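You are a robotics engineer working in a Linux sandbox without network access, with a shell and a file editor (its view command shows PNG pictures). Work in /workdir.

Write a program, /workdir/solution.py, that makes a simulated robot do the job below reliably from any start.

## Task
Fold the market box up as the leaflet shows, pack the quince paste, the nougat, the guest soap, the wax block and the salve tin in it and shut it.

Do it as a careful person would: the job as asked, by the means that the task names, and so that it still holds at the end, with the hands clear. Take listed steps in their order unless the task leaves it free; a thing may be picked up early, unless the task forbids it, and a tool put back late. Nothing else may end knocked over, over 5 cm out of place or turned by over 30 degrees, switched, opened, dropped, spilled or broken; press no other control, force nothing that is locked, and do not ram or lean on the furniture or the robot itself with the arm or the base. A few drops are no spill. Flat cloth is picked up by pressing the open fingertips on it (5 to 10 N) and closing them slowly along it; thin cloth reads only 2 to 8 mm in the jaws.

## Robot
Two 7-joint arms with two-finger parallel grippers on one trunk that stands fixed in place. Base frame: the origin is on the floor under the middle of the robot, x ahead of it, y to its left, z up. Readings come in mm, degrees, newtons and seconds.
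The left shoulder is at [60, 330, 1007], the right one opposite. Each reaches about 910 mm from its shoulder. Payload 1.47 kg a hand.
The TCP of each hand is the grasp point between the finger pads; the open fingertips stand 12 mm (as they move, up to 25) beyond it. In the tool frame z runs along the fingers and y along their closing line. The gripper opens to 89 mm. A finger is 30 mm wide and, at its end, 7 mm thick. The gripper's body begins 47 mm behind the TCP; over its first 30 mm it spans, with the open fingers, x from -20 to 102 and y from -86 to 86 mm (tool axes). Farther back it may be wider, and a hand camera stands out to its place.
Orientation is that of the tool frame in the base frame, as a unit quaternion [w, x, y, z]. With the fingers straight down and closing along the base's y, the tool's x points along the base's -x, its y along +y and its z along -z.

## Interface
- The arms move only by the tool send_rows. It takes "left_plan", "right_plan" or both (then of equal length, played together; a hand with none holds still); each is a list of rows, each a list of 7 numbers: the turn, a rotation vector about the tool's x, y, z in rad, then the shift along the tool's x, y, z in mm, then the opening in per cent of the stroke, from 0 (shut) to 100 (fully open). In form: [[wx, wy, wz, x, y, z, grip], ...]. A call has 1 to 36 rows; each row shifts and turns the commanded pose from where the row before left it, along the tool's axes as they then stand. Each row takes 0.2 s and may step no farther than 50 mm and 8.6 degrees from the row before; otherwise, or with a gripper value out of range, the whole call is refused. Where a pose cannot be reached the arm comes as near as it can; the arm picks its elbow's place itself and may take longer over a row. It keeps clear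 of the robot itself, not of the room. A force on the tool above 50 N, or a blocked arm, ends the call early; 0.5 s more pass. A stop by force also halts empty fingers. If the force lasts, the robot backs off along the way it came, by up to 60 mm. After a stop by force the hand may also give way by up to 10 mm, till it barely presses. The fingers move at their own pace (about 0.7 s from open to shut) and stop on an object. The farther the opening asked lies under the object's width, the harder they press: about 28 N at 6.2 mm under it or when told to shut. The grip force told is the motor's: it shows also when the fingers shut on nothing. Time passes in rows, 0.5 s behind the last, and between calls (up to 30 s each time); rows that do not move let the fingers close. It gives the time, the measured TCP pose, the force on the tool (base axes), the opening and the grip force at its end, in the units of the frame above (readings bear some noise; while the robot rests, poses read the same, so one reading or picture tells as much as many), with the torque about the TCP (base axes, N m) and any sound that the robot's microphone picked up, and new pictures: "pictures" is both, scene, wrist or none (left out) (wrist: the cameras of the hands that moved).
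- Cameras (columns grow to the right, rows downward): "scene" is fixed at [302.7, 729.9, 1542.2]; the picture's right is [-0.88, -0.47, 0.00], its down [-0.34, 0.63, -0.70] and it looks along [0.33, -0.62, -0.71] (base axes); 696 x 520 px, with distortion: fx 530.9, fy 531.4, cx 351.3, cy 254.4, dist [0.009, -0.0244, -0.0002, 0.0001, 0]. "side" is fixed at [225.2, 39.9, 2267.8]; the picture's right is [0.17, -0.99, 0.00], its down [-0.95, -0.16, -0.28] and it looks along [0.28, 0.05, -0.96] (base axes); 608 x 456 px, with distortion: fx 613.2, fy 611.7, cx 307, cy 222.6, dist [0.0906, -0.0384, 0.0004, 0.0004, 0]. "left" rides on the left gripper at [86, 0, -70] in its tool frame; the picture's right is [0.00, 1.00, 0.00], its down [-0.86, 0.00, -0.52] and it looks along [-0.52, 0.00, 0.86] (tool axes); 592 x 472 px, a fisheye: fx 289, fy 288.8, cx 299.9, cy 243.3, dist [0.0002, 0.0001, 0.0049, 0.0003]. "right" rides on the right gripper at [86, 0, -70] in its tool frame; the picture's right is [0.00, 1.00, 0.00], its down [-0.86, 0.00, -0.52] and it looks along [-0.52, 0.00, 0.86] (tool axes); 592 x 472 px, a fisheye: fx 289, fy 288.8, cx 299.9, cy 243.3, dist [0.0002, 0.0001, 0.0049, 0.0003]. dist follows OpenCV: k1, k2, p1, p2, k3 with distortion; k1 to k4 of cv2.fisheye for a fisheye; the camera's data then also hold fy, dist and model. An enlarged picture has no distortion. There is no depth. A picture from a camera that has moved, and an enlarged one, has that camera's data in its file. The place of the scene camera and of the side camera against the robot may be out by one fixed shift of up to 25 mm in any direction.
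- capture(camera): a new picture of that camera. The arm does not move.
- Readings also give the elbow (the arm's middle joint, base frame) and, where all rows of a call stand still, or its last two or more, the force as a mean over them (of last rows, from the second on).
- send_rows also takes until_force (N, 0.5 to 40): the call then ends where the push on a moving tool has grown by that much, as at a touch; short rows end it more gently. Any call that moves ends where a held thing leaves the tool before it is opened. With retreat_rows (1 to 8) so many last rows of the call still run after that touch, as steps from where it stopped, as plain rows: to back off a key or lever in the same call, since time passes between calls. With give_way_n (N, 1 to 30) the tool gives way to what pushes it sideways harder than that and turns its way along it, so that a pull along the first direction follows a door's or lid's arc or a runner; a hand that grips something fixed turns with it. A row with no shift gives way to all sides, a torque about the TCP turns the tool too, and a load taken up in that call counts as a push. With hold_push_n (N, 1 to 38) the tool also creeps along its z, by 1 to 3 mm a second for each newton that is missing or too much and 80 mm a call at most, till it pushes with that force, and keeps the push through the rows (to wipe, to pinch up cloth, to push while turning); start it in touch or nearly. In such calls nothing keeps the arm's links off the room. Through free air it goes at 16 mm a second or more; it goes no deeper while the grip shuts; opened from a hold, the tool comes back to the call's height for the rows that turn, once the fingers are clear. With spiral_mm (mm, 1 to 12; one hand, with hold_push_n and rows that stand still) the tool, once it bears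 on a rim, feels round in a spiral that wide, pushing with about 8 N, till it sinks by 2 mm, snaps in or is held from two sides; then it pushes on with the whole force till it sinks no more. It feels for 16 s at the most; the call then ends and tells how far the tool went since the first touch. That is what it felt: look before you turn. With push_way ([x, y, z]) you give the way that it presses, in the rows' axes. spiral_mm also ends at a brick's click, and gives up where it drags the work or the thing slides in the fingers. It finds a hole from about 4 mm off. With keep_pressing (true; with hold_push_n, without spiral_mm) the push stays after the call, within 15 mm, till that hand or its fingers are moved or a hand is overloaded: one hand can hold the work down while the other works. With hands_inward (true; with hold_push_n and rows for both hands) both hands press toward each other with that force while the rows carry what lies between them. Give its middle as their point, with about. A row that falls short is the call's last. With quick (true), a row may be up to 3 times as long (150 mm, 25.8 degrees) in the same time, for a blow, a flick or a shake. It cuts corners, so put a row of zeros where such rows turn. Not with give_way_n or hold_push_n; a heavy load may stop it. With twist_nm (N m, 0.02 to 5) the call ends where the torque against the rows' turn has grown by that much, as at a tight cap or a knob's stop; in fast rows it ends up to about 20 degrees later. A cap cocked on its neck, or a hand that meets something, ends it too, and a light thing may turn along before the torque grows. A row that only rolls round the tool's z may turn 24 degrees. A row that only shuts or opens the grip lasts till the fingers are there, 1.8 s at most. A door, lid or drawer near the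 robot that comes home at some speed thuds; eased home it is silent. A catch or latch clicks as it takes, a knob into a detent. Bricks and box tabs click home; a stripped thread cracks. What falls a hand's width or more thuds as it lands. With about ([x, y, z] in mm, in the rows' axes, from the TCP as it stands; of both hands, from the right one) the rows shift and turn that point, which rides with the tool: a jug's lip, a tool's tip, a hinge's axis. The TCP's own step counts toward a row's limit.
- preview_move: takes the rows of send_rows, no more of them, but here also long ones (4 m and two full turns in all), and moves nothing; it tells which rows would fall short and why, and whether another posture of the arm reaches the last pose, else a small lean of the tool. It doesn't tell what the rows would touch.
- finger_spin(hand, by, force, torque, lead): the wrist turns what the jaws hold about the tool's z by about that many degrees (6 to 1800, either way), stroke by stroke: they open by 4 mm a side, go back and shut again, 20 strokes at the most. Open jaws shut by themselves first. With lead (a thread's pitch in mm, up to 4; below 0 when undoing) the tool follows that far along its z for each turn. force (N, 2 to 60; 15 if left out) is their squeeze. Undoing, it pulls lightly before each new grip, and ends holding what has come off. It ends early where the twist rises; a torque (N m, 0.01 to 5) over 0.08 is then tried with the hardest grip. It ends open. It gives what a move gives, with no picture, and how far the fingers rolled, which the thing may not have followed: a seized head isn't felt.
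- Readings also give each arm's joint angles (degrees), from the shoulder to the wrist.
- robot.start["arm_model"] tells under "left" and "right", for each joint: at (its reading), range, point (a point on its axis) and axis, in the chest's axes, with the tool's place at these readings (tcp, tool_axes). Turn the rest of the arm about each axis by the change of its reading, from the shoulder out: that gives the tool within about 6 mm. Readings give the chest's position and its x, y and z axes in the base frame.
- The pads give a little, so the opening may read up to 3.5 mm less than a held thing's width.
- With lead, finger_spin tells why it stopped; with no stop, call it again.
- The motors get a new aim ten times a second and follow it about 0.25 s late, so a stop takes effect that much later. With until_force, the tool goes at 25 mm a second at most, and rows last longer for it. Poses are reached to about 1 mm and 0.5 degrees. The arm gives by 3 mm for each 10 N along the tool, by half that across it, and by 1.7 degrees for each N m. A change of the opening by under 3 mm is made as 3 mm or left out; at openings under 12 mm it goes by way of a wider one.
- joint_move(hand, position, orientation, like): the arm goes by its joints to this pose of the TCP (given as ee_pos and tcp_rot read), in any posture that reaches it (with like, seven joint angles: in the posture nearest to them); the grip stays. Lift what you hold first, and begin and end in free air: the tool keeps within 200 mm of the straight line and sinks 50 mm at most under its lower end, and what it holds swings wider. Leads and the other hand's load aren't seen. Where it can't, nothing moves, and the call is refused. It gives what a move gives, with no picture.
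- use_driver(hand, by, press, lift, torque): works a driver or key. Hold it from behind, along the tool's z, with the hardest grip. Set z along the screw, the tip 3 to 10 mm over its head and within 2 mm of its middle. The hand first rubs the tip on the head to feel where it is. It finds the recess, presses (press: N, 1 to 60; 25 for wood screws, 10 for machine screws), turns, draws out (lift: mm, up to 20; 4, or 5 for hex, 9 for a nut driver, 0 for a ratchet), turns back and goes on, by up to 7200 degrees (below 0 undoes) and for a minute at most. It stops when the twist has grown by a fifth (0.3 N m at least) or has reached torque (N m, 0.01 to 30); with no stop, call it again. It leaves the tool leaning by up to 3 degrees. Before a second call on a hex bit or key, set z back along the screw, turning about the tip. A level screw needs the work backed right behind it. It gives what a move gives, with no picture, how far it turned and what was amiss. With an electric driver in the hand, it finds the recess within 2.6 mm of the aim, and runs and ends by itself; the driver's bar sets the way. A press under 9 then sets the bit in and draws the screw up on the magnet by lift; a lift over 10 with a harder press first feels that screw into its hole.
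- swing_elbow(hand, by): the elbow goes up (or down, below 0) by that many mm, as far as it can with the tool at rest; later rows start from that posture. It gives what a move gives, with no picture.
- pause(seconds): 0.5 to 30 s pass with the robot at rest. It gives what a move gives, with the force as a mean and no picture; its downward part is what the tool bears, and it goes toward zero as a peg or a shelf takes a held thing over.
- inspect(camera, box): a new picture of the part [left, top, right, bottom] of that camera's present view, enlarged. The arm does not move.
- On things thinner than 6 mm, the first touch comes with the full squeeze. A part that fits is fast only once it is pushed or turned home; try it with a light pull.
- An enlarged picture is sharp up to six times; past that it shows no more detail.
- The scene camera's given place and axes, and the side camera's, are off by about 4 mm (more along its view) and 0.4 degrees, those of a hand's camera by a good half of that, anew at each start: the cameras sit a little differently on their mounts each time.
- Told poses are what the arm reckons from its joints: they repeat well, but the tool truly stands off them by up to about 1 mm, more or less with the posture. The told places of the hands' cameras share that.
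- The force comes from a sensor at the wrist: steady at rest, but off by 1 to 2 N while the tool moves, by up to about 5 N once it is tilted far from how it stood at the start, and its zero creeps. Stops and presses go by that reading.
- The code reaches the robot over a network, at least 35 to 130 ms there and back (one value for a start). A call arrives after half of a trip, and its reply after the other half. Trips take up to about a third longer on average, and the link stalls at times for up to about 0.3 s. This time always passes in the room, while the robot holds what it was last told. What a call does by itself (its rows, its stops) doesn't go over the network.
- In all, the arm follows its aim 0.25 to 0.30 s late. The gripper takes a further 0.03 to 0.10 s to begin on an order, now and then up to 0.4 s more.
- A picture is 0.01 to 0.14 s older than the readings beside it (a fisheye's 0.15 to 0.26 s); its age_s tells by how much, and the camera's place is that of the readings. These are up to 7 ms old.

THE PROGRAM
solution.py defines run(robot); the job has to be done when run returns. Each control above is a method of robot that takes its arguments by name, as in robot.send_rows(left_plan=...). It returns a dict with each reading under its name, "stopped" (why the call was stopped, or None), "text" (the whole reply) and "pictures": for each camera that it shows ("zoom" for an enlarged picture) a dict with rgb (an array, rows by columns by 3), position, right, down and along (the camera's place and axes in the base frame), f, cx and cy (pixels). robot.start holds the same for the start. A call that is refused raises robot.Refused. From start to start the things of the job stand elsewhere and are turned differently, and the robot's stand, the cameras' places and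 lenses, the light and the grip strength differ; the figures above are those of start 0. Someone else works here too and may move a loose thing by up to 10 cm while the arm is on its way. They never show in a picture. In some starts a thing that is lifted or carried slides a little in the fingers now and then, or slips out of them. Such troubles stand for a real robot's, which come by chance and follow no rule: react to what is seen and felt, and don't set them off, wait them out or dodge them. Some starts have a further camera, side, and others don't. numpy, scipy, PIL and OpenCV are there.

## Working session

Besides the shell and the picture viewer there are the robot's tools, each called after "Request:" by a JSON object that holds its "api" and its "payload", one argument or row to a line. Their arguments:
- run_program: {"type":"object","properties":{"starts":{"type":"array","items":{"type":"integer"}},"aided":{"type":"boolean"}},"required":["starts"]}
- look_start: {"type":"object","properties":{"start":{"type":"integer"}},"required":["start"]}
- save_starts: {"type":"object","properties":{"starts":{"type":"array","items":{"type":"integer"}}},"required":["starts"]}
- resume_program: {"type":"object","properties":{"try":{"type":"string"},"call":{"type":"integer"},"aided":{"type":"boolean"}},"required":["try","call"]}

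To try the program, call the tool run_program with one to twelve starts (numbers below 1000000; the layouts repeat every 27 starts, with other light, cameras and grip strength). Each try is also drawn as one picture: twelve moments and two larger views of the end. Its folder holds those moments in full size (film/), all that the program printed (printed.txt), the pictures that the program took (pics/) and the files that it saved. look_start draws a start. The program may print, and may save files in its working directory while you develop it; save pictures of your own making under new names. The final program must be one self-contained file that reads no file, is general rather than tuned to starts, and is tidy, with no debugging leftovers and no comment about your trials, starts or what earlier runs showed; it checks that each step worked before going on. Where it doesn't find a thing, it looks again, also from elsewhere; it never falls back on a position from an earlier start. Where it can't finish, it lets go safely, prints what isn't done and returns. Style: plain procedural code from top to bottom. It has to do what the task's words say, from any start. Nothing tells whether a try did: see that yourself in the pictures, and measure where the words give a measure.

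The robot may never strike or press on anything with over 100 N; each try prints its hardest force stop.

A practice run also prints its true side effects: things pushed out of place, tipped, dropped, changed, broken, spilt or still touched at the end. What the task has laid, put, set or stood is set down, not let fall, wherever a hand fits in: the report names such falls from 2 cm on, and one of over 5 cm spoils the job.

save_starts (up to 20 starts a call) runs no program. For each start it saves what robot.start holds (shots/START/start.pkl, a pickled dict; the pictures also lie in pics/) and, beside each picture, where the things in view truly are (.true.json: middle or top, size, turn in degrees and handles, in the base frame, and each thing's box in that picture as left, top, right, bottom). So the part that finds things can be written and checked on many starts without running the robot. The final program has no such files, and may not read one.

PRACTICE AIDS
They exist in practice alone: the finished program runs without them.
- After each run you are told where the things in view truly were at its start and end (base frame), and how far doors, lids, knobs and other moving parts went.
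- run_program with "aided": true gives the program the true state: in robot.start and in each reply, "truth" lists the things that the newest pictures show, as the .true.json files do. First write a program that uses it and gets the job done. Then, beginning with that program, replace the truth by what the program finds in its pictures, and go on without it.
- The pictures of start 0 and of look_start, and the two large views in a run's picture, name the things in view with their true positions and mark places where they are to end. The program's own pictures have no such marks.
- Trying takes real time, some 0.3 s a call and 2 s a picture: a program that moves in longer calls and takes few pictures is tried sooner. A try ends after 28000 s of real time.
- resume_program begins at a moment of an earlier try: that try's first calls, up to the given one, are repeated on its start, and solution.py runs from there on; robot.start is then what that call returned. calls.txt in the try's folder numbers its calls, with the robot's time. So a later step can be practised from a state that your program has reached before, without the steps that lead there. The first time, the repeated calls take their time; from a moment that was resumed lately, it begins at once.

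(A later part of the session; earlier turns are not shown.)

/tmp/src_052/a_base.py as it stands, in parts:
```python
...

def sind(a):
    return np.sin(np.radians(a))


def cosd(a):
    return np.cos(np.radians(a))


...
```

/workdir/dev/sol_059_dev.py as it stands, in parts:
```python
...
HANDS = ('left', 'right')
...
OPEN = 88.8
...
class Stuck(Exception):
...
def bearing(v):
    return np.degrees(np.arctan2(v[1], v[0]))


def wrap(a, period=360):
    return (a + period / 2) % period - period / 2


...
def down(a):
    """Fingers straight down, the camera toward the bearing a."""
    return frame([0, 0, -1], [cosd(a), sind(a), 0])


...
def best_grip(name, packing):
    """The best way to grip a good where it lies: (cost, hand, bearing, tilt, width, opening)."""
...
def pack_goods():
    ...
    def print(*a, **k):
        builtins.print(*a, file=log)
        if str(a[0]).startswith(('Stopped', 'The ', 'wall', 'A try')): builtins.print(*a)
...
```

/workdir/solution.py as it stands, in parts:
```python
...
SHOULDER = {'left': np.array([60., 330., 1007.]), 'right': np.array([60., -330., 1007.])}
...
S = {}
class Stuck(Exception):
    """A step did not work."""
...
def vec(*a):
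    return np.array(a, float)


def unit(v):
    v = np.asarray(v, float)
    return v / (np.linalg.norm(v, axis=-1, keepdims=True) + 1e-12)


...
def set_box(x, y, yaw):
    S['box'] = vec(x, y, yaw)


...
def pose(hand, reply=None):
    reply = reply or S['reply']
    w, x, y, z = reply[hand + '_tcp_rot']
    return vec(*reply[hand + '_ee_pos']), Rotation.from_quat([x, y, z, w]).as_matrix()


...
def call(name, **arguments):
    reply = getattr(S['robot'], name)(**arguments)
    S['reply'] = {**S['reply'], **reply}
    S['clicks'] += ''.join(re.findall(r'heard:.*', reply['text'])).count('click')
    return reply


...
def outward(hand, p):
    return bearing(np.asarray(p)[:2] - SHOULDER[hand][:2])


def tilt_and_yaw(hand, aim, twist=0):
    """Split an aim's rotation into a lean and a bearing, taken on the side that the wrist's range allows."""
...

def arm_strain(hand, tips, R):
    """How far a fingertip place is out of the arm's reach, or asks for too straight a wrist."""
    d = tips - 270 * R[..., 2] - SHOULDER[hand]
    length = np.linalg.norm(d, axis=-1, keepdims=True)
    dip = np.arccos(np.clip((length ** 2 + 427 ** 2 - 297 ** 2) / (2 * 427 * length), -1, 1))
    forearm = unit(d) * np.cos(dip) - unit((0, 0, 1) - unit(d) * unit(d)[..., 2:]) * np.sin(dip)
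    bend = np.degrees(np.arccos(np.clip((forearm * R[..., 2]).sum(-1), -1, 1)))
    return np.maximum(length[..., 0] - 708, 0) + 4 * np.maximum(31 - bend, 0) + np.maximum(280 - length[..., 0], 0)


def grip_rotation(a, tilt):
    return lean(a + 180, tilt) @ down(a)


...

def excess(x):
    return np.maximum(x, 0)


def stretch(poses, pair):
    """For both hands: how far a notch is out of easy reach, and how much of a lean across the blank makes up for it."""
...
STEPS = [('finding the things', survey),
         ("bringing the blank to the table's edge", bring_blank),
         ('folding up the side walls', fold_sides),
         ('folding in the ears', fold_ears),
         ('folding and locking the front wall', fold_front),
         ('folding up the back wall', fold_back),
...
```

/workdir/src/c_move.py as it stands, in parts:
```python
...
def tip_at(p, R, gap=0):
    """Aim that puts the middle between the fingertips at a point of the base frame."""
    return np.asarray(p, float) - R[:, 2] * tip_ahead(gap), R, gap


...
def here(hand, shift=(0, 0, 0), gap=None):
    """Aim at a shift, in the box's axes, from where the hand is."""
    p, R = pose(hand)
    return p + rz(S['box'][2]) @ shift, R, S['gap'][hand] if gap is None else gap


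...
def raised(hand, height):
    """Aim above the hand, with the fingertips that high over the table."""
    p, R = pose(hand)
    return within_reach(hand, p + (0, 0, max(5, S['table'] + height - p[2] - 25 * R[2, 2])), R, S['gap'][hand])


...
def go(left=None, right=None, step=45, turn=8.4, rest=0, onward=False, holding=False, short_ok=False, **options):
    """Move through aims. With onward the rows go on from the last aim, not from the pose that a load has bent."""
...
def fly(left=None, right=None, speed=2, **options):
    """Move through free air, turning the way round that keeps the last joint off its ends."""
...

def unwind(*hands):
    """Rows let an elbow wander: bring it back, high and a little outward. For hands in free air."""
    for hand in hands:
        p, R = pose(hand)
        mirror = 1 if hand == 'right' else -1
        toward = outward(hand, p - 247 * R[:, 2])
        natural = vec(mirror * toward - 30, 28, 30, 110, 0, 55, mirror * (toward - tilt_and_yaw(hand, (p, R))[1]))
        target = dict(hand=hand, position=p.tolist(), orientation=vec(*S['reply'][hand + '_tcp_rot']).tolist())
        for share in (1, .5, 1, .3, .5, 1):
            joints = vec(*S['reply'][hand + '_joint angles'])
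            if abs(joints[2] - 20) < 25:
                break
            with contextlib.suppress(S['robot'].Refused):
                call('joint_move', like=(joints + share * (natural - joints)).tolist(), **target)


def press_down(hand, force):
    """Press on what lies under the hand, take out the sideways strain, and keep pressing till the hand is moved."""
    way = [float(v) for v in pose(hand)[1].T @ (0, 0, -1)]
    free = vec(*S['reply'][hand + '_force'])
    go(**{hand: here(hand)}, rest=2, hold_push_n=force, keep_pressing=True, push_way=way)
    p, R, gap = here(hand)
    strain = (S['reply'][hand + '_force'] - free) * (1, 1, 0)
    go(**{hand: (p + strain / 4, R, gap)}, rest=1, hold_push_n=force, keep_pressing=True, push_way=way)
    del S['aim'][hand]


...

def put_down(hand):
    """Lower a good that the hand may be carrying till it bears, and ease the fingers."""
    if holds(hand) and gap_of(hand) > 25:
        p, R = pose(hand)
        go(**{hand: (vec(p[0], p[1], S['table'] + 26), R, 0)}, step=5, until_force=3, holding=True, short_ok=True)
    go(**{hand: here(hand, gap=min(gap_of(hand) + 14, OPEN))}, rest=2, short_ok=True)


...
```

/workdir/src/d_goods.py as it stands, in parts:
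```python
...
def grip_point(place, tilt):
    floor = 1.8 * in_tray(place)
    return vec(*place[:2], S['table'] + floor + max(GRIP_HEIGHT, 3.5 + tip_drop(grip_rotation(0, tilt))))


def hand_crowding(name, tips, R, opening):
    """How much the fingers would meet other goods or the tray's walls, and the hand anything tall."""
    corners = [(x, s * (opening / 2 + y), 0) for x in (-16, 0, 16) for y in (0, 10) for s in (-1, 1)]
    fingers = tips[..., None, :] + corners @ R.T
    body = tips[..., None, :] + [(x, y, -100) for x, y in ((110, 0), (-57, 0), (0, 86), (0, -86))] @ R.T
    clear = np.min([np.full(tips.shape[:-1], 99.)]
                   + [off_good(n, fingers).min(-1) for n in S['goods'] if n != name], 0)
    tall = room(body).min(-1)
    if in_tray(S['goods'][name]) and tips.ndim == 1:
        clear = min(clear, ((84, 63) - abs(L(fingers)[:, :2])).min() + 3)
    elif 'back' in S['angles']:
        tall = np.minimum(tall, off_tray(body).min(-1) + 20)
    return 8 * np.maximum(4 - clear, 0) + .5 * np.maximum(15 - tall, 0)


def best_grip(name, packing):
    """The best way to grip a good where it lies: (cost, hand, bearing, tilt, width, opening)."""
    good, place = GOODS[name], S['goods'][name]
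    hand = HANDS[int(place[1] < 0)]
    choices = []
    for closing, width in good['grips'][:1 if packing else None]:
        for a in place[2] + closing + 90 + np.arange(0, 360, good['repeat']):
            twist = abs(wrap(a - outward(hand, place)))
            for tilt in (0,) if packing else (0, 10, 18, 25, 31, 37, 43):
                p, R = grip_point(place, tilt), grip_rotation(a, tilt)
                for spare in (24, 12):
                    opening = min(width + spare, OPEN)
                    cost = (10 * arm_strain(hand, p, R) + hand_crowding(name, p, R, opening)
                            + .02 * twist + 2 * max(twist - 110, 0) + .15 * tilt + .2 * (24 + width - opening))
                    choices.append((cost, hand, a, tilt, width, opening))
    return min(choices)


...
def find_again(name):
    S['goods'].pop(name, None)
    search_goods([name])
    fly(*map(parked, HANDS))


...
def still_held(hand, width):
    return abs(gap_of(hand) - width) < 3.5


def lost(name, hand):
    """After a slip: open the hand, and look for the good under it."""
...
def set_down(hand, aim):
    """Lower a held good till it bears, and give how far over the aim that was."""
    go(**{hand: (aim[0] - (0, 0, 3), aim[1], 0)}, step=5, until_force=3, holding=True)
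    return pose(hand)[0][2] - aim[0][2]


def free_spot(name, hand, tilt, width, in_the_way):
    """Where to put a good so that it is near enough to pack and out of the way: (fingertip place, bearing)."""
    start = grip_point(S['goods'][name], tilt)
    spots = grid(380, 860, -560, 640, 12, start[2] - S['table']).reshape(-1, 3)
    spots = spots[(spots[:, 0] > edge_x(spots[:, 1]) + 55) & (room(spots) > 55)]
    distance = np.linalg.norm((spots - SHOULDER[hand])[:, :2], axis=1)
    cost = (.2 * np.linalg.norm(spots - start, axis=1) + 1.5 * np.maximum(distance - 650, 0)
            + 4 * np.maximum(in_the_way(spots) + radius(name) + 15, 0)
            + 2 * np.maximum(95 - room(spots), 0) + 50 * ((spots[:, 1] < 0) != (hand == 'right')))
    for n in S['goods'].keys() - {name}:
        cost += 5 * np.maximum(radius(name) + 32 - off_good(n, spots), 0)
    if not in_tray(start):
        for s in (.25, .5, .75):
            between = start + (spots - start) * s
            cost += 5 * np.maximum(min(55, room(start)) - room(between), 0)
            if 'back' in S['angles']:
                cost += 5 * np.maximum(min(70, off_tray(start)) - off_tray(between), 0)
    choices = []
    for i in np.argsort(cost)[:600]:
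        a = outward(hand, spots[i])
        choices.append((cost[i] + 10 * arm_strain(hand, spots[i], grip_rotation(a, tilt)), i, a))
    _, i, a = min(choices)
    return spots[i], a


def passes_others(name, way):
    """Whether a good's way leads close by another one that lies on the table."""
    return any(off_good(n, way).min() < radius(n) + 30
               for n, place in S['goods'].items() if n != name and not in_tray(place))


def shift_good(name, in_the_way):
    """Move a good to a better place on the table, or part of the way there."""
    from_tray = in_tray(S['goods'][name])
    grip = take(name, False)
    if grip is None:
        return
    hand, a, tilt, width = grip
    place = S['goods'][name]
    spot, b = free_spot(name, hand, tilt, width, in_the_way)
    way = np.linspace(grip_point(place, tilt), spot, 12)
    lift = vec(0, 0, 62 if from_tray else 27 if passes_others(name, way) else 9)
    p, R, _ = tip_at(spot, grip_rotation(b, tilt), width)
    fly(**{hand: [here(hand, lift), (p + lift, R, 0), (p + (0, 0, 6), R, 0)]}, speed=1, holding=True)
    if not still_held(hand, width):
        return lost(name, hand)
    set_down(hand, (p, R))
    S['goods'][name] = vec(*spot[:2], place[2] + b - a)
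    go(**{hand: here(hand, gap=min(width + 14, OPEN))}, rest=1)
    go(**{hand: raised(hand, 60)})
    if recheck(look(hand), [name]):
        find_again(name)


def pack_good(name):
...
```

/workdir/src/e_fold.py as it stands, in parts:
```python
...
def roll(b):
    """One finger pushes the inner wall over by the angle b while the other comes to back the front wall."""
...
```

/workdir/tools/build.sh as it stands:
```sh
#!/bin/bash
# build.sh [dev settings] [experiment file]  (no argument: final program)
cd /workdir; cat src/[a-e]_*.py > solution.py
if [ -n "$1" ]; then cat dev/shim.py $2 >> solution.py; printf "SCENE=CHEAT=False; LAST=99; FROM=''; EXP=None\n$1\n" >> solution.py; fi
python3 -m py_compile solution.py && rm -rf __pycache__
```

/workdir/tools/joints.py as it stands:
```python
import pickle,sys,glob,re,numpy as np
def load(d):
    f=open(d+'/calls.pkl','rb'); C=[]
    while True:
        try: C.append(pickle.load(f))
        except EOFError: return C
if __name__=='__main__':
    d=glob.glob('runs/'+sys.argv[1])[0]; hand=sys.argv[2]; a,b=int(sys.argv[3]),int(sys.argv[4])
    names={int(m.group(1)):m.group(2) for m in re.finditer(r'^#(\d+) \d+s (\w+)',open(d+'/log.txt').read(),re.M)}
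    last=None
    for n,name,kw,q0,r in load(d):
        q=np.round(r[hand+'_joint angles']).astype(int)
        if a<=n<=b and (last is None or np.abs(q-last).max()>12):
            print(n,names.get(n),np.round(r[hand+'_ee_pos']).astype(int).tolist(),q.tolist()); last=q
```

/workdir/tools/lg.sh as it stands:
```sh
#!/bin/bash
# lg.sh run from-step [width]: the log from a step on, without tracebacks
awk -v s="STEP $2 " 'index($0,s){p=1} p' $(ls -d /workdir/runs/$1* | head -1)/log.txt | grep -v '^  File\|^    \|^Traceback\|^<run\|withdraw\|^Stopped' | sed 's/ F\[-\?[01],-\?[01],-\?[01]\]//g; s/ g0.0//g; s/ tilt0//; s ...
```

```bash
cd /workdir && cat > tools/t13.py <<'EOF'
import sys,glob,re,numpy as np
sys.path.insert(0,'tools'); sys.path.insert(0,'.')
from joints import load
import solution as s
for d in sorted(glob.glob('runs/05[49]_*')):
    t=open(d+'/log.txt').read()
    names={int(m.group(1)):m.group(2) for m in re.finditer(r'^#(\d+) \d+s (\w+)',t,re.M)}
    for n,name,kw,q0,r in load(d):
        for h in s.HANDS:
            if h+'_plan' in kw and r[h+'_joint angles'][5]<24 and abs(q0[h][5]-r[h+'_joint angles'][5])>6:
                p,R=s.pose(h,r); tips=p+R[:,2]*23
                dd=tips-270*R[:,2]-s.SHOULDER[h]; L=np.linalg.norm(dd)
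                dip=np.arccos(np.clip((L**2+427**2-297**2)/(2*427*L),-1,1))
                fore=s.unit(dd)*np.cos(dip)-s.unit(np.array([0,0,1])-s.unit(dd)*s.unit(dd)[2])*np.sin(dip)
                print(d[5:],n,names.get(n),h[0],np.round(p).astype(int).tolist(),'tilt %.0f'%np.degrees(np.arccos(-R[2,2])),'bend %.0f'%np.degrees(np.arccos(fore@R[:,2])),'L %.0f'%L,'J5 %.0f J6 %.0f'%tuple(r[h+'_joint angles'][4:6]))
EOF
python3 tools/t13.py | awk '{k=$3; c[k]++; if (k=="shift_good"||k=="take"||c[k]<4) print}'
```

```text
054_start28 110 ear_in l [331, 174, 773] tilt 0 bend 48 L 311 J5 -0 J6 23
054_start28 144 front_over r [333, 0, 829] tilt 38 bend 24 L 291 J5 112 J6 11
054_start28 147 front_over r [381, -2, 818] tilt 35 bend 33 L 349 J5 87 J6 19
054_start28 148 front_over r [371, 9, 804] tilt 20 bend 32 L 378 J5 24 J6 6
054_start28 173 back_up l [420, 164, 793] tilt 12 bend 41 L 352 J5 -18 J6 15
054_start28 196 back_up l [421, 166, 793] tilt 12 bend 41 L 351 J5 -17 J6 15
054_start28 226 tray_down r [433, 72, 774] tilt 18 bend 44 L 495 J5 32 J6 24
054_start28 248 tray_down r [430, 77, 774] tilt 18 bend 42 L 494 J5 36 J6 23
054_start30 164 back_up l [472, 130, 793] tilt 12 bend 42 L 413 J5 -24 J6 20
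054_start30 246 shift_good r [787, -179, 772] tilt 43 bend 12 L 577 J5 14 J6 -9
054_start30 257 shift_good r [685, -190, 772] tilt 18 bend 41 L 565 J5 11 J6 20
054_start34 81 hold_base l [456, 68, 773] tilt 15 bend 45 L 441 J5 29 J6 23
054_start34 205 tray_down l [432, 51, 774] tilt 18 bend 42 L 421 J5 46 J6 24
054_start35 338 shift_good r [695, -179, 775] tilt 25 bend 31 L 548 J5 -34 J6 12
054_start35 341 shift_good r [695, -178, 822] tilt 25 bend 37 L 550 J5 -30 J6 18
054_start38 64 hold_base r [422, -1, 773] tilt 15 bend 43 L 448 J5 33 J6 23
054_start38 75 hold_base l [421, 62, 771] tilt 15 bend 43 L 415 J5 29 J6 21
054_start38 88 ear_in l [297, 129, 772] tilt 0 bend 48 L 311 J5 3 J6 23
054_start44 272 shift_good l [697, 281, 777] tilt 18 bend 41 L 562 J5 3 J6 20
054_start44 298 shift_good r [799, -403, 778] tilt 31 bend 32 L 616 J5 18 J6 13
054_start44 309 shift_good r [697, -403, 778] tilt 18 bend 42 L 565 J5 16 J6 22
054_start52 90 ear_in l [300, 147, 771] tilt 0 bend 49 L 304 J5 -3 J6 24
059_start15 225 shift_good r [696, -284, 778] tilt 18 bend 41 L 561 J5 -2 J6 20
059_start16 220 shift_good r [705, -414, 778] tilt 25 bend 32 L 546 J5 -4 J6 10
059_start33 307 shift_good l [706, 410, 778] tilt 25 bend 32 L 547 J5 -3 J6 10
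059_start35 304 shift_good r [695, -178, 775] tilt 25 bend 32 L 549 J5 -36 J6 13
059_start39 285 shift_good l [788, 423, 776] tilt 31 bend 30 L 606 J5 10 J6 10
059_start9 14 shift_good l [592, 436, 775] tilt 10 bend 44 L 498 J5 -13 J6 23
059_start9 245 shift_good r [720, -356, 773] tilt 25 bend 32 L 556 J5 -26 J6 12
059_start9 248 shift_good r [719, -356, 823] tilt 25 bend 37 L 557 J5 -23 J6 17
```

```bash
cd /workdir && cat > dev/x2.py <<'EOF'

def _j(tag):
    print(tag, 'R', np.round(S['reply']['right_ee_pos']).tolist(), np.round(S['reply']['right_joint angles']).tolist(), 'L', np.round(S['reply']['left_joint angles']).tolist())
def exp():
    set_box(547, 53, -90)
    _j('start')
    hand = 'right'
    p, R = pose(hand)
    toward = outward(hand, p - 247 * R[:, 2])
    natural = vec(toward - 30, 28, 30, 110, 0, 55, toward - tilt_and_yaw(hand, (p, R))[1])
    q = vec(*S['reply'][hand + '_tcp_rot']).tolist()
    for target in (p, p + (0, 0, 120), p + (-100, -50, 100), p + (100, -100, 150)):
        try:
            r = call('joint_move', hand=hand, position=target.tolist(), orientation=q, like=natural.tolist())
            _j('moved %s' % target); print(r['text'][-300:])
            if S['reply']['right_joint angles'][5] > 0: break
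        except S['robot'].Refused as e:
            print('refused', target, e)
    raise Stuck('end')
STEPS[:] = [('experiment', exp)]
def withdraw(): pass
EOF
cat src/[a-e]_*.py dev/x2.py > solution.py
```

```text
(no output)
```

Request:
{"api": "resume_program", "payload": {
  "try": "060_start111",
  "call": 305
}}

```text
start 111: the program ran to its end; ended at 516 s after 1 calls; force stops 0; side effects: none; picture: runs/061_start111/film.png
truly, at the start (base frame, mm): market box middle [601.0, 21.0, 741.0], turned 21.0 degrees; quince paste middle [695.0, -334.0, 750.0], turned -152.0 degrees; market box inside top [600.0, 22.0, 742.0], turned 21.0 degrees; nougat middle [876.0, -127.0, 750.0], turned 141.0 degrees; guest soap middle [528.0, -212.0, 750.0], turned 110.0 degrees; wax block middle [602.0, 415.0, 750.0], turned 79.0 degrees; salve tin middle [563.0, 552.0, 750.0], turned -7.0 degrees; market box left lid wing middle [437.0, 162.0, 741.0], turned to 0.0 degrees (shut 90.0, open 0.0); market box lid middle [533.0, 196.0, 741.0], turned to -0.0 degrees (shut 90.0, open 0.0); market box lid flap middle [502.0, 277.0, 741.0], turned to 0.0 degrees (shut 90.0, open 0.0); market box left back ear middle [462.0, 70.0, 741.0], turned to 0.0 degrees (shut 90.0, open 0.0); market box back wall middle [566.0, 110.0, 741.0], turned to -0.0 degrees (shut 90.0, open 0.0); market box right lid wing middle [627.0, 235.0, 741.0], turned to 0.0 degrees (shut 90.0, open 0.0); market box left front ear middle [531.0, -110.0, 741.0], turned to -0.0 degrees (shut 90.0, open 0.0); market box right back ear middle [670.0, 150.0, 741.0], turned to 0.0 degrees (shut 90.0, open 0.0); market box left side middle [496.0, -19.0, 741.0], turned to 0.0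 degrees (shut 90.0, open 0.0)
truly, at the end (base frame, mm): market box middle [547.0, 52.0, 741.0], turned -90.0 degrees; quince paste middle [519.0, 12.0, 752.0], turned -90.0 degrees; market box inside top [549.0, 52.0, 742.0], turned -90.0 degrees; nougat middle [521.0, 91.0, 752.0], turned -90.0 degrees; guest soap middle [575.0, -56.0, 750.0], turned 180.0 degrees; wax block middle [572.0, 108.0, 752.0], turned -30.0 degrees; salve tin middle [573.0, 3.0, 752.0], turned -123.0 degrees; market box left side middle [548.0, 138.0, 767.0], turned to 90.0 degrees (shut 90.0, open 0.0); market box left front ear middle [480.0, 109.0, 766.0], turned to 89.6 degrees (shut 90.0, open 0.0); market box left lid wing middle [712.0, 133.0, 819.0], turned to 93.3 degrees (shut 90.0, open 0.0); market box left back ear middle [617.0, 110.0, 766.0], turned to 87.1 degrees (shut 90.0, open 0.0); market box right side middle [547.0, -35.0, 767.0], turned to 88.9 degrees (shut 90.0, open 0.0); market box wall top middle [479.0, 52.0, 792.0], turned to 83.8 degrees (shut 90.0, open 0.0); market box inner wall middle [483.0, 52.0, 767.0], turned to 95.3 degrees (shut 90.0, open 0.0); market box right lid wing middle [712.0, -30.0, 819.0], turned to 93.4 degrees (shut 90.0, open 0.0); market box front wall middle [477.0, 52.0, 767.0], turned to 89.5 degrees (shut 90.0, open 0.0)
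truly, parts that move: market box left lid wing turns from 90 (shut) to 0 (open) degrees: 0 at the start, -0.1 to 172 on the way, 93.3 at the end; market box lid turns from 90 (shut) to 0 (open) degrees: -0 at the start, -0.7 to 3.6 on the way, -0.6 at the end; market box lid flap turns from 90 (shut) to 0 (open) degrees: 0 at the start, 0 to 92.7 on the way, 44.1 at the end; market box left back ear turns from 90 (shut) to 0 (open) degrees: 0 at the start, -3.9 to 169.7 on the way, 87.1 at the end; market box back wall turns from 90 (shut) to 0 (open) degrees: -0 at the start, -1.8 to 90.5 on the way, 30.9 at the end; market box right lid wing turns from 90 (shut) to 0 (open) degrees: 0 at the start, 0 to 172 on the way, 93.4 at the end; market box left front ear turns from 90 (shut) to 0 (open) degrees: -0 at the start, -3.9 to 168.4 on the way, 89.6 at the end; market box right back ear turns from 90 (shut) to 0 (open) degrees: 0 at the start, -6.1 to 168.8 on the way, 89 at the end
start R [520.0, -288.0, 1034.0] [0.0, -3.0, 5.0, 110.0, 0.0, 74.0, 5.0] L [-26.0, -4.0, 25.0, 110.0, 2.0, 73.0, -2.0]
moved [ 520.4 -288.  1033.5] R [520.0, -288.0, 1033.0] [0.0, -3.0, 5.0, 110.0, 0.0, 74.0, 5.0] L [-26.0, -4.0, 25.0, 110.0, 2.0, 73.0, -2.0]
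[-0.1, 0.6, -0.3]
right_ft_torque: [-0.08, -0.02, -0.01]
right_finger_gap: 88.8
right_gripper_force: 0.0
right_joint angles: [0.1, -3.2, 5.1, 109.6, 0.2, 73.7, 5.2]
right_elbow: [95.9, -325.0, 1302.2]
chest position: [-0.1, 0.0, 1007.0]
chest axes: [[1.0, 0.0, 0.0], [0.0, 1.0, 0.0], [0.0, 0.0, 1.0]]
Stopped: end. Not done: experiment.
```

```bash
cd /workdir && cat > dev/x2.py <<'EOF'
def exp():
    S['clicks'] = 2; S['aim'] = {}; S['gap'] = {h: OPEN for h in HANDS}
    S['mount'] = {h: np.zeros(6) for h in HANDS}; S['table'] = 740.
    set_box(547, 52, -90)
    S['goods'] = {'quince paste': vec(519, 12, -90), 'nougat': vec(521, 91, -90), 'wax block': vec(572, 108, 0), 'salve tin': vec(573, 3, 0), 'guest soap': vec(575, -56, 0)}
    fly(*map(parked, HANDS))
    print('grip', best_grip('guest soap', True), best_grip('guest soap', False))
    pack_goods()
    raise Stuck('end')
EOF
tools/build.sh "SCENE=True; FROM='054_start30'; EXP=(9, exp)" dev/x2.py
```

```text
(no output)
```

Request:
{"api": "resume_program", "payload": {
  "try": "060_start111",
  "call": 305
}}

```text
start 111: the program ran to its end; ended at 568 s after 35 calls; force stops 0; side effects: none; picture: runs/062_start111/film.png
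truly, at the start (base frame, mm): market box middle [601.0, 21.0, 741.0], turned 21.0 degrees; quince paste middle [695.0, -334.0, 750.0], turned -152.0 degrees; market box inside top [600.0, 22.0, 742.0], turned 21.0 degrees; nougat middle [876.0, -127.0, 750.0], turned 141.0 degrees; guest soap middle [528.0, -212.0, 750.0], turned 110.0 degrees; wax block middle [602.0, 415.0, 750.0], turned 79.0 degrees; salve tin middle [563.0, 552.0, 750.0], turned -7.0 degrees; market box left lid wing middle [437.0, 162.0, 741.0], turned to 0.0 degrees (shut 90.0, open 0.0); market box lid middle [533.0, 196.0, 741.0], turned to -0.0 degrees (shut 90.0, open 0.0); market box lid flap middle [502.0, 277.0, 741.0], turned to 0.0 degrees (shut 90.0, open 0.0); market box left back ear middle [462.0, 70.0, 741.0], turned to 0.0 degrees (shut 90.0, open 0.0); market box back wall middle [566.0, 110.0, 741.0], turned to -0.0 degrees (shut 90.0, open 0.0); market box right lid wing middle [627.0, 235.0, 741.0], turned to 0.0 degrees (shut 90.0, open 0.0); market box left front ear middle [531.0, -110.0, 741.0], turned to -0.0 degrees (shut 90.0, open 0.0); market box right back ear middle [670.0, 150.0, 741.0], turned to 0.0 degrees (shut 90.0, open 0.0); market box left side middle [496.0, -19.0, 741.0], turned to 0.0 degrees (shut 90.0, open 0.0)
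truly, at the end (base frame, mm): market box middle [547.0, 52.0, 741.0], turned -90.0 degrees; quince paste middle [519.0, 13.0, 752.0], turned -90.0 degrees; market box inside top [549.0, 52.0, 742.0], turned -90.0 degrees; nougat middle [521.0, 92.0, 752.0], turned -90.0 degrees; guest soap middle [554.0, -161.0, 750.0], turned 146.0 degrees; wax block middle [572.0, 108.0, 752.0], turned -30.0 degrees; salve tin middle [573.0, 3.0, 752.0], turned -123.0 degrees; market box right side middle [547.0, -35.0, 767.0], turned to 88.9 degrees (shut 90.0, open 0.0); market box right back ear middle [616.0, -7.0, 767.0], turned to 89.0 degrees (shut 90.0, open 0.0); market box right front ear middle [479.0, -5.0, 767.0], turned to 89.6 degrees (shut 90.0, open 0.0); market box right lid wing middle [712.0, -29.0, 819.0], turned to 93.4 degrees (shut 90.0, open 0.0); market box wall top middle [479.0, 52.0, 792.0], turned to 83.8 degrees (shut 90.0, open 0.0); market box inner wall middle [483.0, 52.0, 768.0], turned to 95.3 degrees (shut 90.0, open 0.0); market box front wall middle [477.0, 52.0, 767.0], turned to 89.5 degrees (shut 90.0, open 0.0); market box back wall middle [640.0, 52.0, 754.0], turned to 30.9 degrees (shut 90.0, open 0.0); market box lid middle [719.0, 52.0, 801.0], turned to -0.6 degrees (shut 90.0, open 0.0)
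truly, parts that move: market box left lid wing turns from 90 (shut) to 0 (open) degrees: 0 at the start, 0 to 93.3 on the way, 93.3 at the end; market box lid turns from 90 (shut) to 0 (open) degrees: -0 at the start, -0.6 to -0 on the way, -0.6 at the end; market box lid flap turns from 90 (shut) to 0 (open) degrees: 0 at the start, 0 to 0 on the way, 0 at the end; market box left back ear turns from 90 (shut) to 0 (open) degrees: 0 at the start, 0 to 87.1 on the way, 87.1 at the end; market box back wall turns from 90 (shut) to 0 (open) degrees: -0 at the start, -0 to 30.9 on the way, 30.9 at the end; market box right lid wing turns from 90 (shut) to 0 (open) degrees: 0 at the start, 0 to 93.4 on the way, 93.4 at the end; market box left front ear turns from 90 (shut) to 0 (open) degrees: -0 at the start, -0 to -0 on the way, -0 at the end; market box right back ear turns from 90 (shut) to 0 (open) degrees: 0 at the start, 0 to 89 on the way, 89 at the end
A try was broken off: right hand out of reach, approached as far as the arm can: row 2 (row 2: joint 5, 7 at its end (1 is at the shoulder); short by 3.0 mm and 9.0 degrees).
A try was broken off: right hand out of reach, approached as far as the arm can: row 8 (row 8: joint 7 at its end (1 is at the shoulder); short by 10.0 mm and 5.0 degrees).
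Stopped: right hand out of reach, approached as far as the arm can: row 2 (row 2: joint 6, 7 at its end (1 is at the shoulder); short by 73.0 mm and 0.0 degrees). Not done: experiment, shutting the box.
The right hand could not be lifted clear: right hand out of reach, approached as far as the arm can: row 1 (row 1: joint 6, 7 at its end (1 is at the shoulder); short by 13.0 mm and 0.0 degrees)
wall 132 sim 568
```

```bash
cd /workdir && tools/lg.sh 062_start111 9 200; sed -i 's/if a<=n<=b and/if a<=n+int(sys.argv[5] if len(sys.argv)>5 else 0)<=b and/' tools/joints.py; python3 tools/joints.py 062_start111 right 0 999
```

```text
==== STEP 9 exp after call 326  wall 0
#327 516s exp L[-311,-116,240] R[415,-118,240] 
grip (np.float64(34.38971751438706), 'right', np.float64(270.0), 0, 56, 80) (np.float64(7.689705767183788), 'right', np.float64(90.0), 43, 56, 80)
#328 520s take R[113,20,57] g79.9 
   see L0 gu[574, -55, 0] err(-5.5,-64.8,-89) z752
#330 521s take R[107,28,32] g79.9 
#331 523s take R[107,27,12] g79.9 
#332 524s take R[108,27,13] g64.8 
#333 526s take R[107,27,12] g55.9 
#334 530s shift_good R[300,-23,18] g55.9 
#335 531s set_down R[300,-23,12] g55.9 row 2 (right hand): touch
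#336 532s shift_good R[300,-25,15] g69.9 
#337 533s shift_good R[300,-26,65] g69.9 
   see L1 gu[525, -247, 99] err(-55.2,-256.8,10) z752
#339 536s take R[301,-30,155] g79.9 J6=-14 J7=-174 right hand out of reach, approached as far as the arm can: row 2 (row 2: joint 5, 7 at its end (1 is at the shoulder); short by 3.
A try was broken off: right hand out of reach, approached as far as the arm can: row 2 (row 2: joint 5, 7 at its end (1 is at the shoulder); short by 3.0 mm and 9.0 degrees).
#340 538s put_down L[-311,-117,239] g14.0 
#341 540s put_down R[301,-32,158] g88.8 J6=-14 J7=-173 
#342 544s close_views L[-278,-27,280] g88.3 R[342,-27,281] g88.8 J6=-93 J1=150 
#345 547s find_again L[-311,-117,240] R[415,-116,239] J6=-78 
#346 549s take R[299,-30,52] g79.9 J6=-65 J1=154 
   see L3 gu[524, -246, 100] err(-55.7,-256.2,11) z752
#348 550s take R[299,-23,26] g79.9 J6=-63 J1=155 
#349 552s take R[298,-23,7] g79.9 J6=-62 J1=156 
#350 552s take R[298,-23,9] g64.8 J6=-62 J1=156 
#351 554s take R[298,-23,7] g55.9 J6=-62 J1=156 
#352 556s pack_good R[211,8,19] g55.9 J6=-91 J1=165 J7=-175 right hand out of reach, approached as far as the arm can: row 8 (row 8: joint 7 at its end (1 is at the shoulder); short by 10.0 
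A try was broken off: right hand out of reach, approached as far as the arm can: row 8 (row 8: joint 7 at its end (1 is at the shoulder); short by 10.0 mm and 5.0 degrees).
#353 558s put_down L[-311,-117,239] g14.0 
#354 559s put_down R[211,8,7] g55.9 J6=-88 J1=165 J7=-175 row 3 (right hand): touch
#355 561s put_down R[211,8,10] g69.9 J6=-88 J1=165 J7=-175 
#356 562s close_views L[-294,-72,268] g88.8 R[211,6,83] g69.9 J6=-95 J1=166 J7=-175 right hand out of reach, approached as far as the arm can: row 2 (row 2: joint 6, 7 at its end (1 is at the shoulder

During handling of the above exception, another exception occurred:

#358 564s put_down L[-294,-72,268] g88.8 
#360 567s put_down R[210,6,88] g84.0 J6=-95 J1=166 J7=-175 
The right hand could not be lifted clear: right hand out of reach, approached as far as the arm can: row 1 (row 1: joint 6, 7 at its end (1 is at the shoulder); short by 13.0 mm and 0.0 degrees)
wall 132 sim 568
327 exp [429, -363, 1004] [-4, -20, -1, 131, 0, 69, -5]
328 take [567, -72, 809] [11, 29, 5, 113, 62, 45, -124]
334 shift_good [509, -251, 774] [46, 17, -33, 140, 168, 18, -159]
339 take [507, -250, 908] [26, -1, -15, 130, 175, -14, -174]
342 close_views [520, -290, 1033] [150, -44, -108, 70, 139, -93, -146]
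345 find_again [431, -363, 1004] [113, -31, -94, 102, 149, -78, -153]
346 take [517, -247, 808] [154, -54, -119, 94, 128, -65, -141]
352 pack_good [555, -159, 781] [165, -87, -90, 75, 92, -91, -175]
```

```bash
cd /workdir && cat > tools/sub.py <<'EOF'
def sub(p, pairs):
    s=open(p).read()
    for a,b in pairs:
        if isinstance(a,tuple):
            i=s.index(a[0]); j=s.index(a[1],i); s=s[:i]+b+s[j:]
        else:
            assert s.count(a)==1,(p,a,s.count(a))
            s=s.replace(a,b)
    open(p,'w').write(s)
EOF
cp -r src bak/src_060; python3 - <<'EOF'
import sys; sys.path.insert(0,'tools')
from sub import sub
sub('src/d_goods.py',[
(("def arm_strain(","def grip_rotation("),'''def wrist_bend(d, R):
    """How far the tool points under the forearm's line, or aside from it; d leads from the shoulder to the wrist."""
    length, level = np.linalg.norm(d, axis=-1), unit(d * (1, 1, 0))
    dip = np.arccos(np.clip((length ** 2 + 427 ** 2 - 297 ** 2) / (2 * 427 * length), -1, 1))
    slope = np.degrees(np.arcsin(d[..., 2] / length) - dip) - 21
    under, aside = level @ R[:, 2] * sind(slope) - R[2, 2] * cosd(slope), np.cross(level, R[:, 2])[..., 2]
    return np.degrees(np.arcsin(np.minimum(np.hypot(excess(under), aside), 1)) - np.arcsin(excess(-under)))


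def arm_strain(hand, tips, R):
    """How far a fingertip place is out of the arm's reach, or asks for too straight a wrist."""
    d = tips - 270 * R[:, 2] - SHOULDER[hand]
    length = np.linalg.norm(d, axis=-1)
    return excess(length - 708) + excess(280 - length) + 4 * excess(14 - wrist_bend(d, R))


'''),
('''def excess(x):
    return np.maximum(x, 0)


''','')])
sub('src/a_base.py',[('''def sind(a):''','''def excess(x):
    return np.maximum(x, 0)


def sind(a):''')])
EOF
tools/build.sh; cat > tools/t13.py <<'EOF'
import sys,glob,re,numpy as np
sys.path.insert(0,'tools'); sys.path.insert(0,'.')
from joints import load
import solution as s
E=[]
for d in sorted(glob.glob('runs/05[49]_*')+glob.glob('runs/062*')):
    t=open(d+'/log.txt').read()
    names={int(m.group(1)):m.group(2) for m in re.finditer(r'^#(\d+) \d+s (\w+)',t,re.M)}
    for n,name,kw,q0,r in load(d):
        for h in s.HANDS:
            if h+'_plan' in kw and names.get(n) in ('take','shift_good'):
                p,R=s.pose(h,r); tips=p+R[:,2]*23
                dd=tips-270*R[:,2]-s.SHOULDER[h]; b=s.wrist_bend(dd,R); J=r[h+'_joint angles']
                E.append(b-J[5])
                if (J[5]<20 or abs(b-J[5])>12) and abs(q0[h][5]-J[5])>6 or abs(J[4])>55 and abs(q0[h][4]-J[4])>10: print(d[5:],n,names.get(n),h[0],np.round(p).astype(int).tolist(),'tilt %.0f'%np.degrees(np.arccos(-R[2,2])),'bend %.0f'%b,'J3 %.0f J5 %.0f J6 %.0f'%(J[2],J[4],J[5]))
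print(np.percentile(E,[1,5,50,95,99]))
EOF
python3 tools/t13.py
```

```text
054_start30 246 shift_good r [787, -179, 772] tilt 43 bend -9 J3 2 J5 14 J6 -9
054_start35 338 shift_good r [695, -179, 775] tilt 25 bend 10 J3 15 J5 -34 J6 12
054_start35 341 shift_good r [695, -178, 822] tilt 25 bend 16 J3 20 J5 -30 J6 18
054_start44 298 shift_good r [799, -403, 778] tilt 31 bend 11 J3 -8 J5 18 J6 13
059_start16 220 shift_good r [705, -414, 778] tilt 25 bend 11 J3 2 J5 -4 J6 10
059_start33 307 shift_good l [706, 410, 778] tilt 25 bend 11 J3 1 J5 -3 J6 10
059_start35 304 shift_good r [695, -178, 775] tilt 25 bend 11 J3 16 J5 -36 J6 13
059_start39 285 shift_good l [788, 423, 776] tilt 31 bend 9 J3 -3 J5 10 J6 10
059_start9 245 shift_good r [720, -356, 773] tilt 25 bend 11 J3 11 J5 -26 J6 12
059_start9 248 shift_good r [719, -356, 823] tilt 25 bend 16 J3 15 J5 -23 J6 17
062_start111 328 take r [567, -72, 809] tilt 43 bend 47 J3 5 J5 62 J6 45
062_start111 334 shift_good r [509, -251, 774] tilt 43 bend -28 J3 -33 J5 168 J6 18
062_start111 337 shift_good r [508, -250, 819] tilt 43 bend -19 J3 -45 J5 166 J6 10
062_start111 339 take r [507, -250, 908] tilt 38 bend 5 J3 -15 J5 175 J6 -14
062_start111 346 take r [517, -247, 808] tilt 0 bend 37 J3 -119 J5 128 J6 -65
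[-9.19065143 -7.57472239 -3.76034771  0.61813412  2.30778986]
```

```bash
cd /workdir && python3 - <<'EOF'
import sys; sys.path.insert(0,'tools')
from sub import sub
sub('src/d_goods.py',[
("def free_spot(name, hand, tilt, width, in_the_way):","def free_spot(name, hand, a, tilt, width, in_the_way):"),
(("    choices = []\n    for i in np.argsort(cost)[:600]:","def passes_others("),'''    choices = []
    for b in outward(hand, start) + np.arange(-90, 91, 15):
        twist = abs(wrap(b - bearing((spots - SHOULDER[hand]).T)))
        total = (cost + hand_crowding(name, spots, grip_rotation(b, tilt), width + 14)
                 + .2 * twist + 2 * excess(twist - 80))
        for s in (.33, .67, 1):
            total += 10 * arm_strain(hand, start + (spots - start) * s, grip_rotation(a + (b - a) * s, tilt))
        choices.append((total.min(), total.argmin(), b))
    _, i, b = min(choices)
    return spots[i], b


'''),
(("    place = S['goods'][name]\n    spot, b = free_spot(","    S['goods'][name] = vec(*spot[:2], place[2] + b - a)"),'''    place = S['goods'][name]
    start = grip_point(place, tilt)
    a = outward(hand, start) + wrap(a - outward(hand, start))
    spot, b = free_spot(name, hand, a, tilt, width, in_the_way)

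    def at(s, height):
        p = start + (spot - start) * s + (0, 0, height)
        return tip_at(p, grip_rotation(a + (b - a) * s, tilt), width)[:2] + (0,)

    lift = 62 if from_tray else 27 if passes_others(name, np.linspace(start, spot, 12)) else 9
    fly(**{hand: [here(hand, (0, 0, lift))] + [at(s, lift) for s in (.33, .67, 1)] + [at(1, 6)]},
        speed=1, holding=True)
    if not still_held(hand, width):
        return lost(name, hand)
    set_down(hand, at(1, 0))
'''),
("""    body = tips[..., None, :] + [(x, y, -100) for x, y in ((110, 0), (-57, 0), (0, 86), (0, -86))] @ R.T
""","""    body = tips[..., None, :] + [(110, 0, -100), (-57, 0, -100), (0, 86, -100), (0, -86, -100), (-50, 0, -180)] @ R.T
"""),
("""            put_down(hand)
        find_again(name)""","""            put_down(hand)
            go(**{hand: raised(hand, 200)}, short_ok=True)
        unwind(*HANDS)
        find_again(name)"""),
])
sub('src/c_move.py',[
(("def unwind(*hands):","def press_down("),'''def unwind(*hands):
    """Rows let an elbow wander and may turn a wrist over: bring them back, with the hand upright. For free air."""
    for hand in hands:
        p, R = pose(hand)
        mirror = 1 if hand == 'right' else -1
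        toward, yaw = outward(hand, p - 247 * R[:, 2]), tilt_and_yaw(hand, (p, R))[1]
        natural = vec(mirror * toward - 30, 28, 30, 110, 0, 55, mirror * (toward - yaw))
        upright = np.roll(Rotation.from_matrix(down(yaw)).as_quat(), 1).tolist()
        for share in (1, .5, 1, .3, .5, 1):
            joints = vec(*S['reply'][hand + '_joint angles'])
            if abs(joints[2] - 20) < 25 and abs(joints[4]) < 100 and joints[5] > 0:
                break
            with contextlib.suppress(S['robot'].Refused):
                call('joint_move', hand=hand, position=p.tolist(), orientation=upright,
                     like=(joints + share * (natural - joints)).tolist())


''')])
EOF
sed -i 's/return 8 \* np.maximum(4 - clear, 0) + .5 \* np.maximum(15 - tall, 0)/return 8 * excess(4 - clear) + .5 * excess(15 - tall)/' src/d_goods.py
python3 - <<'EOF'
import re
p='/workdir/src/d_goods.py'; s=open(p).read()
def conv(s):
    out='';i=0
    while True:
        j=s.find('np.maximum(',i)
        if j<0: return out+s[i:]
        k=j+11;d=1
        while d: d+={'(':1,')':-1}.get(s[k],0); k+=1
        inner=s[j+11:k-1]
        out+=s[i:j]+('excess(%s)'%inner[:-3] if inner.endswith(', 0') else s[j:k]); i=k
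open(p,'w').write(conv(s))
EOF
sed -n '/^def free_spot/,/^def pack_good(/p' src/d_goods.py
cat > dev/x3.py <<'EOF'
_fs = free_spot
_k = [0]
def free_spot(name, hand, a, tilt, width, in_the_way):
    spot, b = _fs(name, hand, a, tilt, width, in_the_way)
    print('free_spot', a, tilt, spot, b)
    _k[0] += 1
    if OLD and _k[0] == 1: return vec(524, -248, spot[2]), 10
    return spot, b
EOF
cat dev/x2.py >> dev/x3.py; tools/build.sh "SCENE=True; FROM='054_start30'; EXP=(9, exp); OLD=True" dev/x3.py
```

```text
def free_spot(name, hand, a, tilt, width, in_the_way):
    """Where to put a good so that it is near enough to pack and out of the way: (fingertip place, bearing)."""
    start = grip_point(S['goods'][name], tilt)
    spots = grid(380, 860, -560, 640, 12, start[2] - S['table']).reshape(-1, 3)
    spots = spots[(spots[:, 0] > edge_x(spots[:, 1]) + 55) & (room(spots) > 55)]
    distance = np.linalg.norm((spots - SHOULDER[hand])[:, :2], axis=1)
    cost = (.2 * np.linalg.norm(spots - start, axis=1) + 1.5 * excess(distance - 650)
            + 4 * excess(in_the_way(spots) + radius(name) + 15)
            + 2 * excess(95 - room(spots)) + 50 * ((spots[:, 1] < 0) != (hand == 'right')))
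    for n in S['goods'].keys() - {name}:
        cost += 5 * excess(radius(name) + 32 - off_good(n, spots))
    if not in_tray(start):
        for s in (.25, .5, .75):
            between = start + (spots - start) * s
            cost += 5 * excess(min(55, room(start)) - room(between))
            if 'back' in S['angles']:
                cost += 5 * excess(min(70, off_tray(start)) - off_tray(between))
    choices = []
    for b in outward(hand, start) + np.arange(-90, 91, 15):
        twist = abs(wrap(b - bearing((spots - SHOULDER[hand]).T)))
        total = (cost + hand_crowding(name, spots, grip_rotation(b, tilt), width + 14)
                 + .2 * twist + 2 * excess(twist - 80))
        for s in (.33, .67, 1):
            total += 10 * arm_strain(hand, start + (spots - start) * s, grip_rotation(a + (b - a) * s, tilt))
        choices.append((total.min(), total.argmin(), b))
    _, i, b = min(choices)
    return spots[i], b


def passes_others(name, way):
    """Whether a good's way leads close by another one that lies on the table."""
    return any(off_good(n, way).min() < radius(n) + 30
               for n, place in S['goods'].items() if n != name and not in_tray(place))


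def shift_good(name, in_the_way):
    """Move a good to a better place on the table, or part of the way there."""
    from_tray = in_tray(S['goods'][name])
    grip = take(name, False)
    if grip is None:
        return
    hand, a, tilt, width = grip
    place = S['goods'][name]
    start = grip_point(place, tilt)
    a = outward(hand, start) + wrap(a - outward(hand, start))
    spot, b = free_spot(name, hand, a, tilt, width, in_the_way)

    def at(s, height):
        p = start + (spot - start) * s + (0, 0, height)
        return tip_at(p, grip_rotation(a + (b - a) * s, tilt), width)[:2] + (0,)

    lift = 62 if from_tray else 27 if passes_others(name, np.linspace(start, spot, 12)) else 9
    fly(**{hand: [here(hand, (0, 0, lift))] + [at(s, lift) for s in (.33, .67, 1)] + [at(1, 6)]},
        speed=1, holding=True)
    if not still_held(hand, width):
        return lost(name, hand)
    set_down(hand, at(1, 0))
    S['goods'][name] = vec(*spot[:2], place[2] + b - a)
    go(**{hand: here(hand, gap=min(width + 14, OPEN))}, rest=1)
    go(**{hand: raised(hand, 60)})
    if recheck(look(hand), [name]):
        find_again(name)


def pack_good(name):
```

Request:
{"api": "resume_program", "payload": {
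  "try": "060_start111",
  "call": 305
}}

```text
start 111: the program ran to its end; ended at 569 s after 33 calls; force stops 0; side effects: none; picture: runs/063_start111/film.png
truly, at the start (base frame, mm): market box middle [601.0, 21.0, 741.0], turned 21.0 degrees; quince paste middle [695.0, -334.0, 750.0], turned -152.0 degrees; market box inside top [600.0, 22.0, 742.0], turned 21.0 degrees; nougat middle [876.0, -127.0, 750.0], turned 141.0 degrees; guest soap middle [528.0, -212.0, 750.0], turned 110.0 degrees; wax block middle [602.0, 415.0, 750.0], turned 79.0 degrees; salve tin middle [563.0, 552.0, 750.0], turned -7.0 degrees; market box left lid wing middle [437.0, 162.0, 741.0], turned to 0.0 degrees (shut 90.0, open 0.0); market box lid middle [533.0, 196.0, 741.0], turned to -0.0 degrees (shut 90.0, open 0.0); market box lid flap middle [502.0, 277.0, 741.0], turned to 0.0 degrees (shut 90.0, open 0.0); market box left back ear middle [462.0, 70.0, 741.0], turned to 0.0 degrees (shut 90.0, open 0.0); market box back wall middle [566.0, 110.0, 741.0], turned to -0.0 degrees (shut 90.0, open 0.0); market box right lid wing middle [627.0, 235.0, 741.0], turned to 0.0 degrees (shut 90.0, open 0.0); market box left front ear middle [531.0, -110.0, 741.0], turned to -0.0 degrees (shut 90.0, open 0.0); market box right back ear middle [670.0, 150.0, 741.0], turned to 0.0 degrees (shut 90.0, open 0.0); market box left side middle [496.0, -19.0, 741.0], turned to 0.0 degrees (shut 90.0, open 0.0)
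truly, at the end (base frame, mm): market box middle [547.0, 52.0, 741.0], turned -90.0 degrees; quince paste middle [519.0, 12.0, 752.0], turned -90.0 degrees; market box inside top [549.0, 52.0, 742.0], turned -90.0 degrees; nougat middle [520.0, 92.0, 752.0], turned -92.0 degrees; guest soap middle [576.0, 51.0, 752.0], turned -180.0 degrees; wax block middle [572.0, 108.0, 752.0], turned -30.0 degrees; salve tin middle [573.0, 3.0, 752.0], turned -123.0 degrees; market box left side middle [548.0, 138.0, 767.0], turned to 90.0 degrees (shut 90.0, open 0.0); market box wall top middle [479.0, 52.0, 792.0], turned to 83.8 degrees (shut 90.0, open 0.0); market box front wall middle [477.0, 52.0, 767.0], turned to 89.5 degrees (shut 90.0, open 0.0); market box left back ear middle [617.0, 110.0, 766.0], turned to 87.1 degrees (shut 90.0, open 0.0); market box inner wall middle [483.0, 52.0, 767.0], turned to 95.3 degrees (shut 90.0, open 0.0); market box left lid wing middle [712.0, 133.0, 819.0], turned to 93.3 degrees (shut 90.0, open 0.0); market box right side middle [547.0, -35.0, 767.0], turned to 88.9 degrees (shut 90.0, open 0.0)
truly, parts that move: market box left lid wing turns from 90 (shut) to 0 (open) degrees: 0 at the start, 0 to 93.3 on the way, 93.3 at the end; market box lid turns from 90 (shut) to 0 (open) degrees: -0 at the start, -0.6 to -0 on the way, -0.6 at the end; market box lid flap turns from 90 (shut) to 0 (open) degrees: 0 at the start, 0 to 0 on the way, 0 at the end; market box left back ear turns from 90 (shut) to 0 (open) degrees: 0 at the start, 0 to 87.1 on the way, 87.1 at the end; market box back wall turns from 90 (shut) to 0 (open) degrees: -0 at the start, -0 to 30.9 on the way, 30.9 at the end; market box right lid wing turns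 from 90 (shut) to 0 (open) degrees: 0 at the start, 0 to 93.4 on the way, 93.4 at the end; market box left front ear turns from 90 (shut) to 0 (open) degrees: -0 at the start, -0 to 89.6 on the way, 89.6 at the end; market box right back ear turns from 90 (shut) to 0 (open) degrees: 0 at the start, 0 to 89 on the way, 89 at the end
Stopped: end. Not done: experiment, shutting the box.
wall 137 sim 568
```

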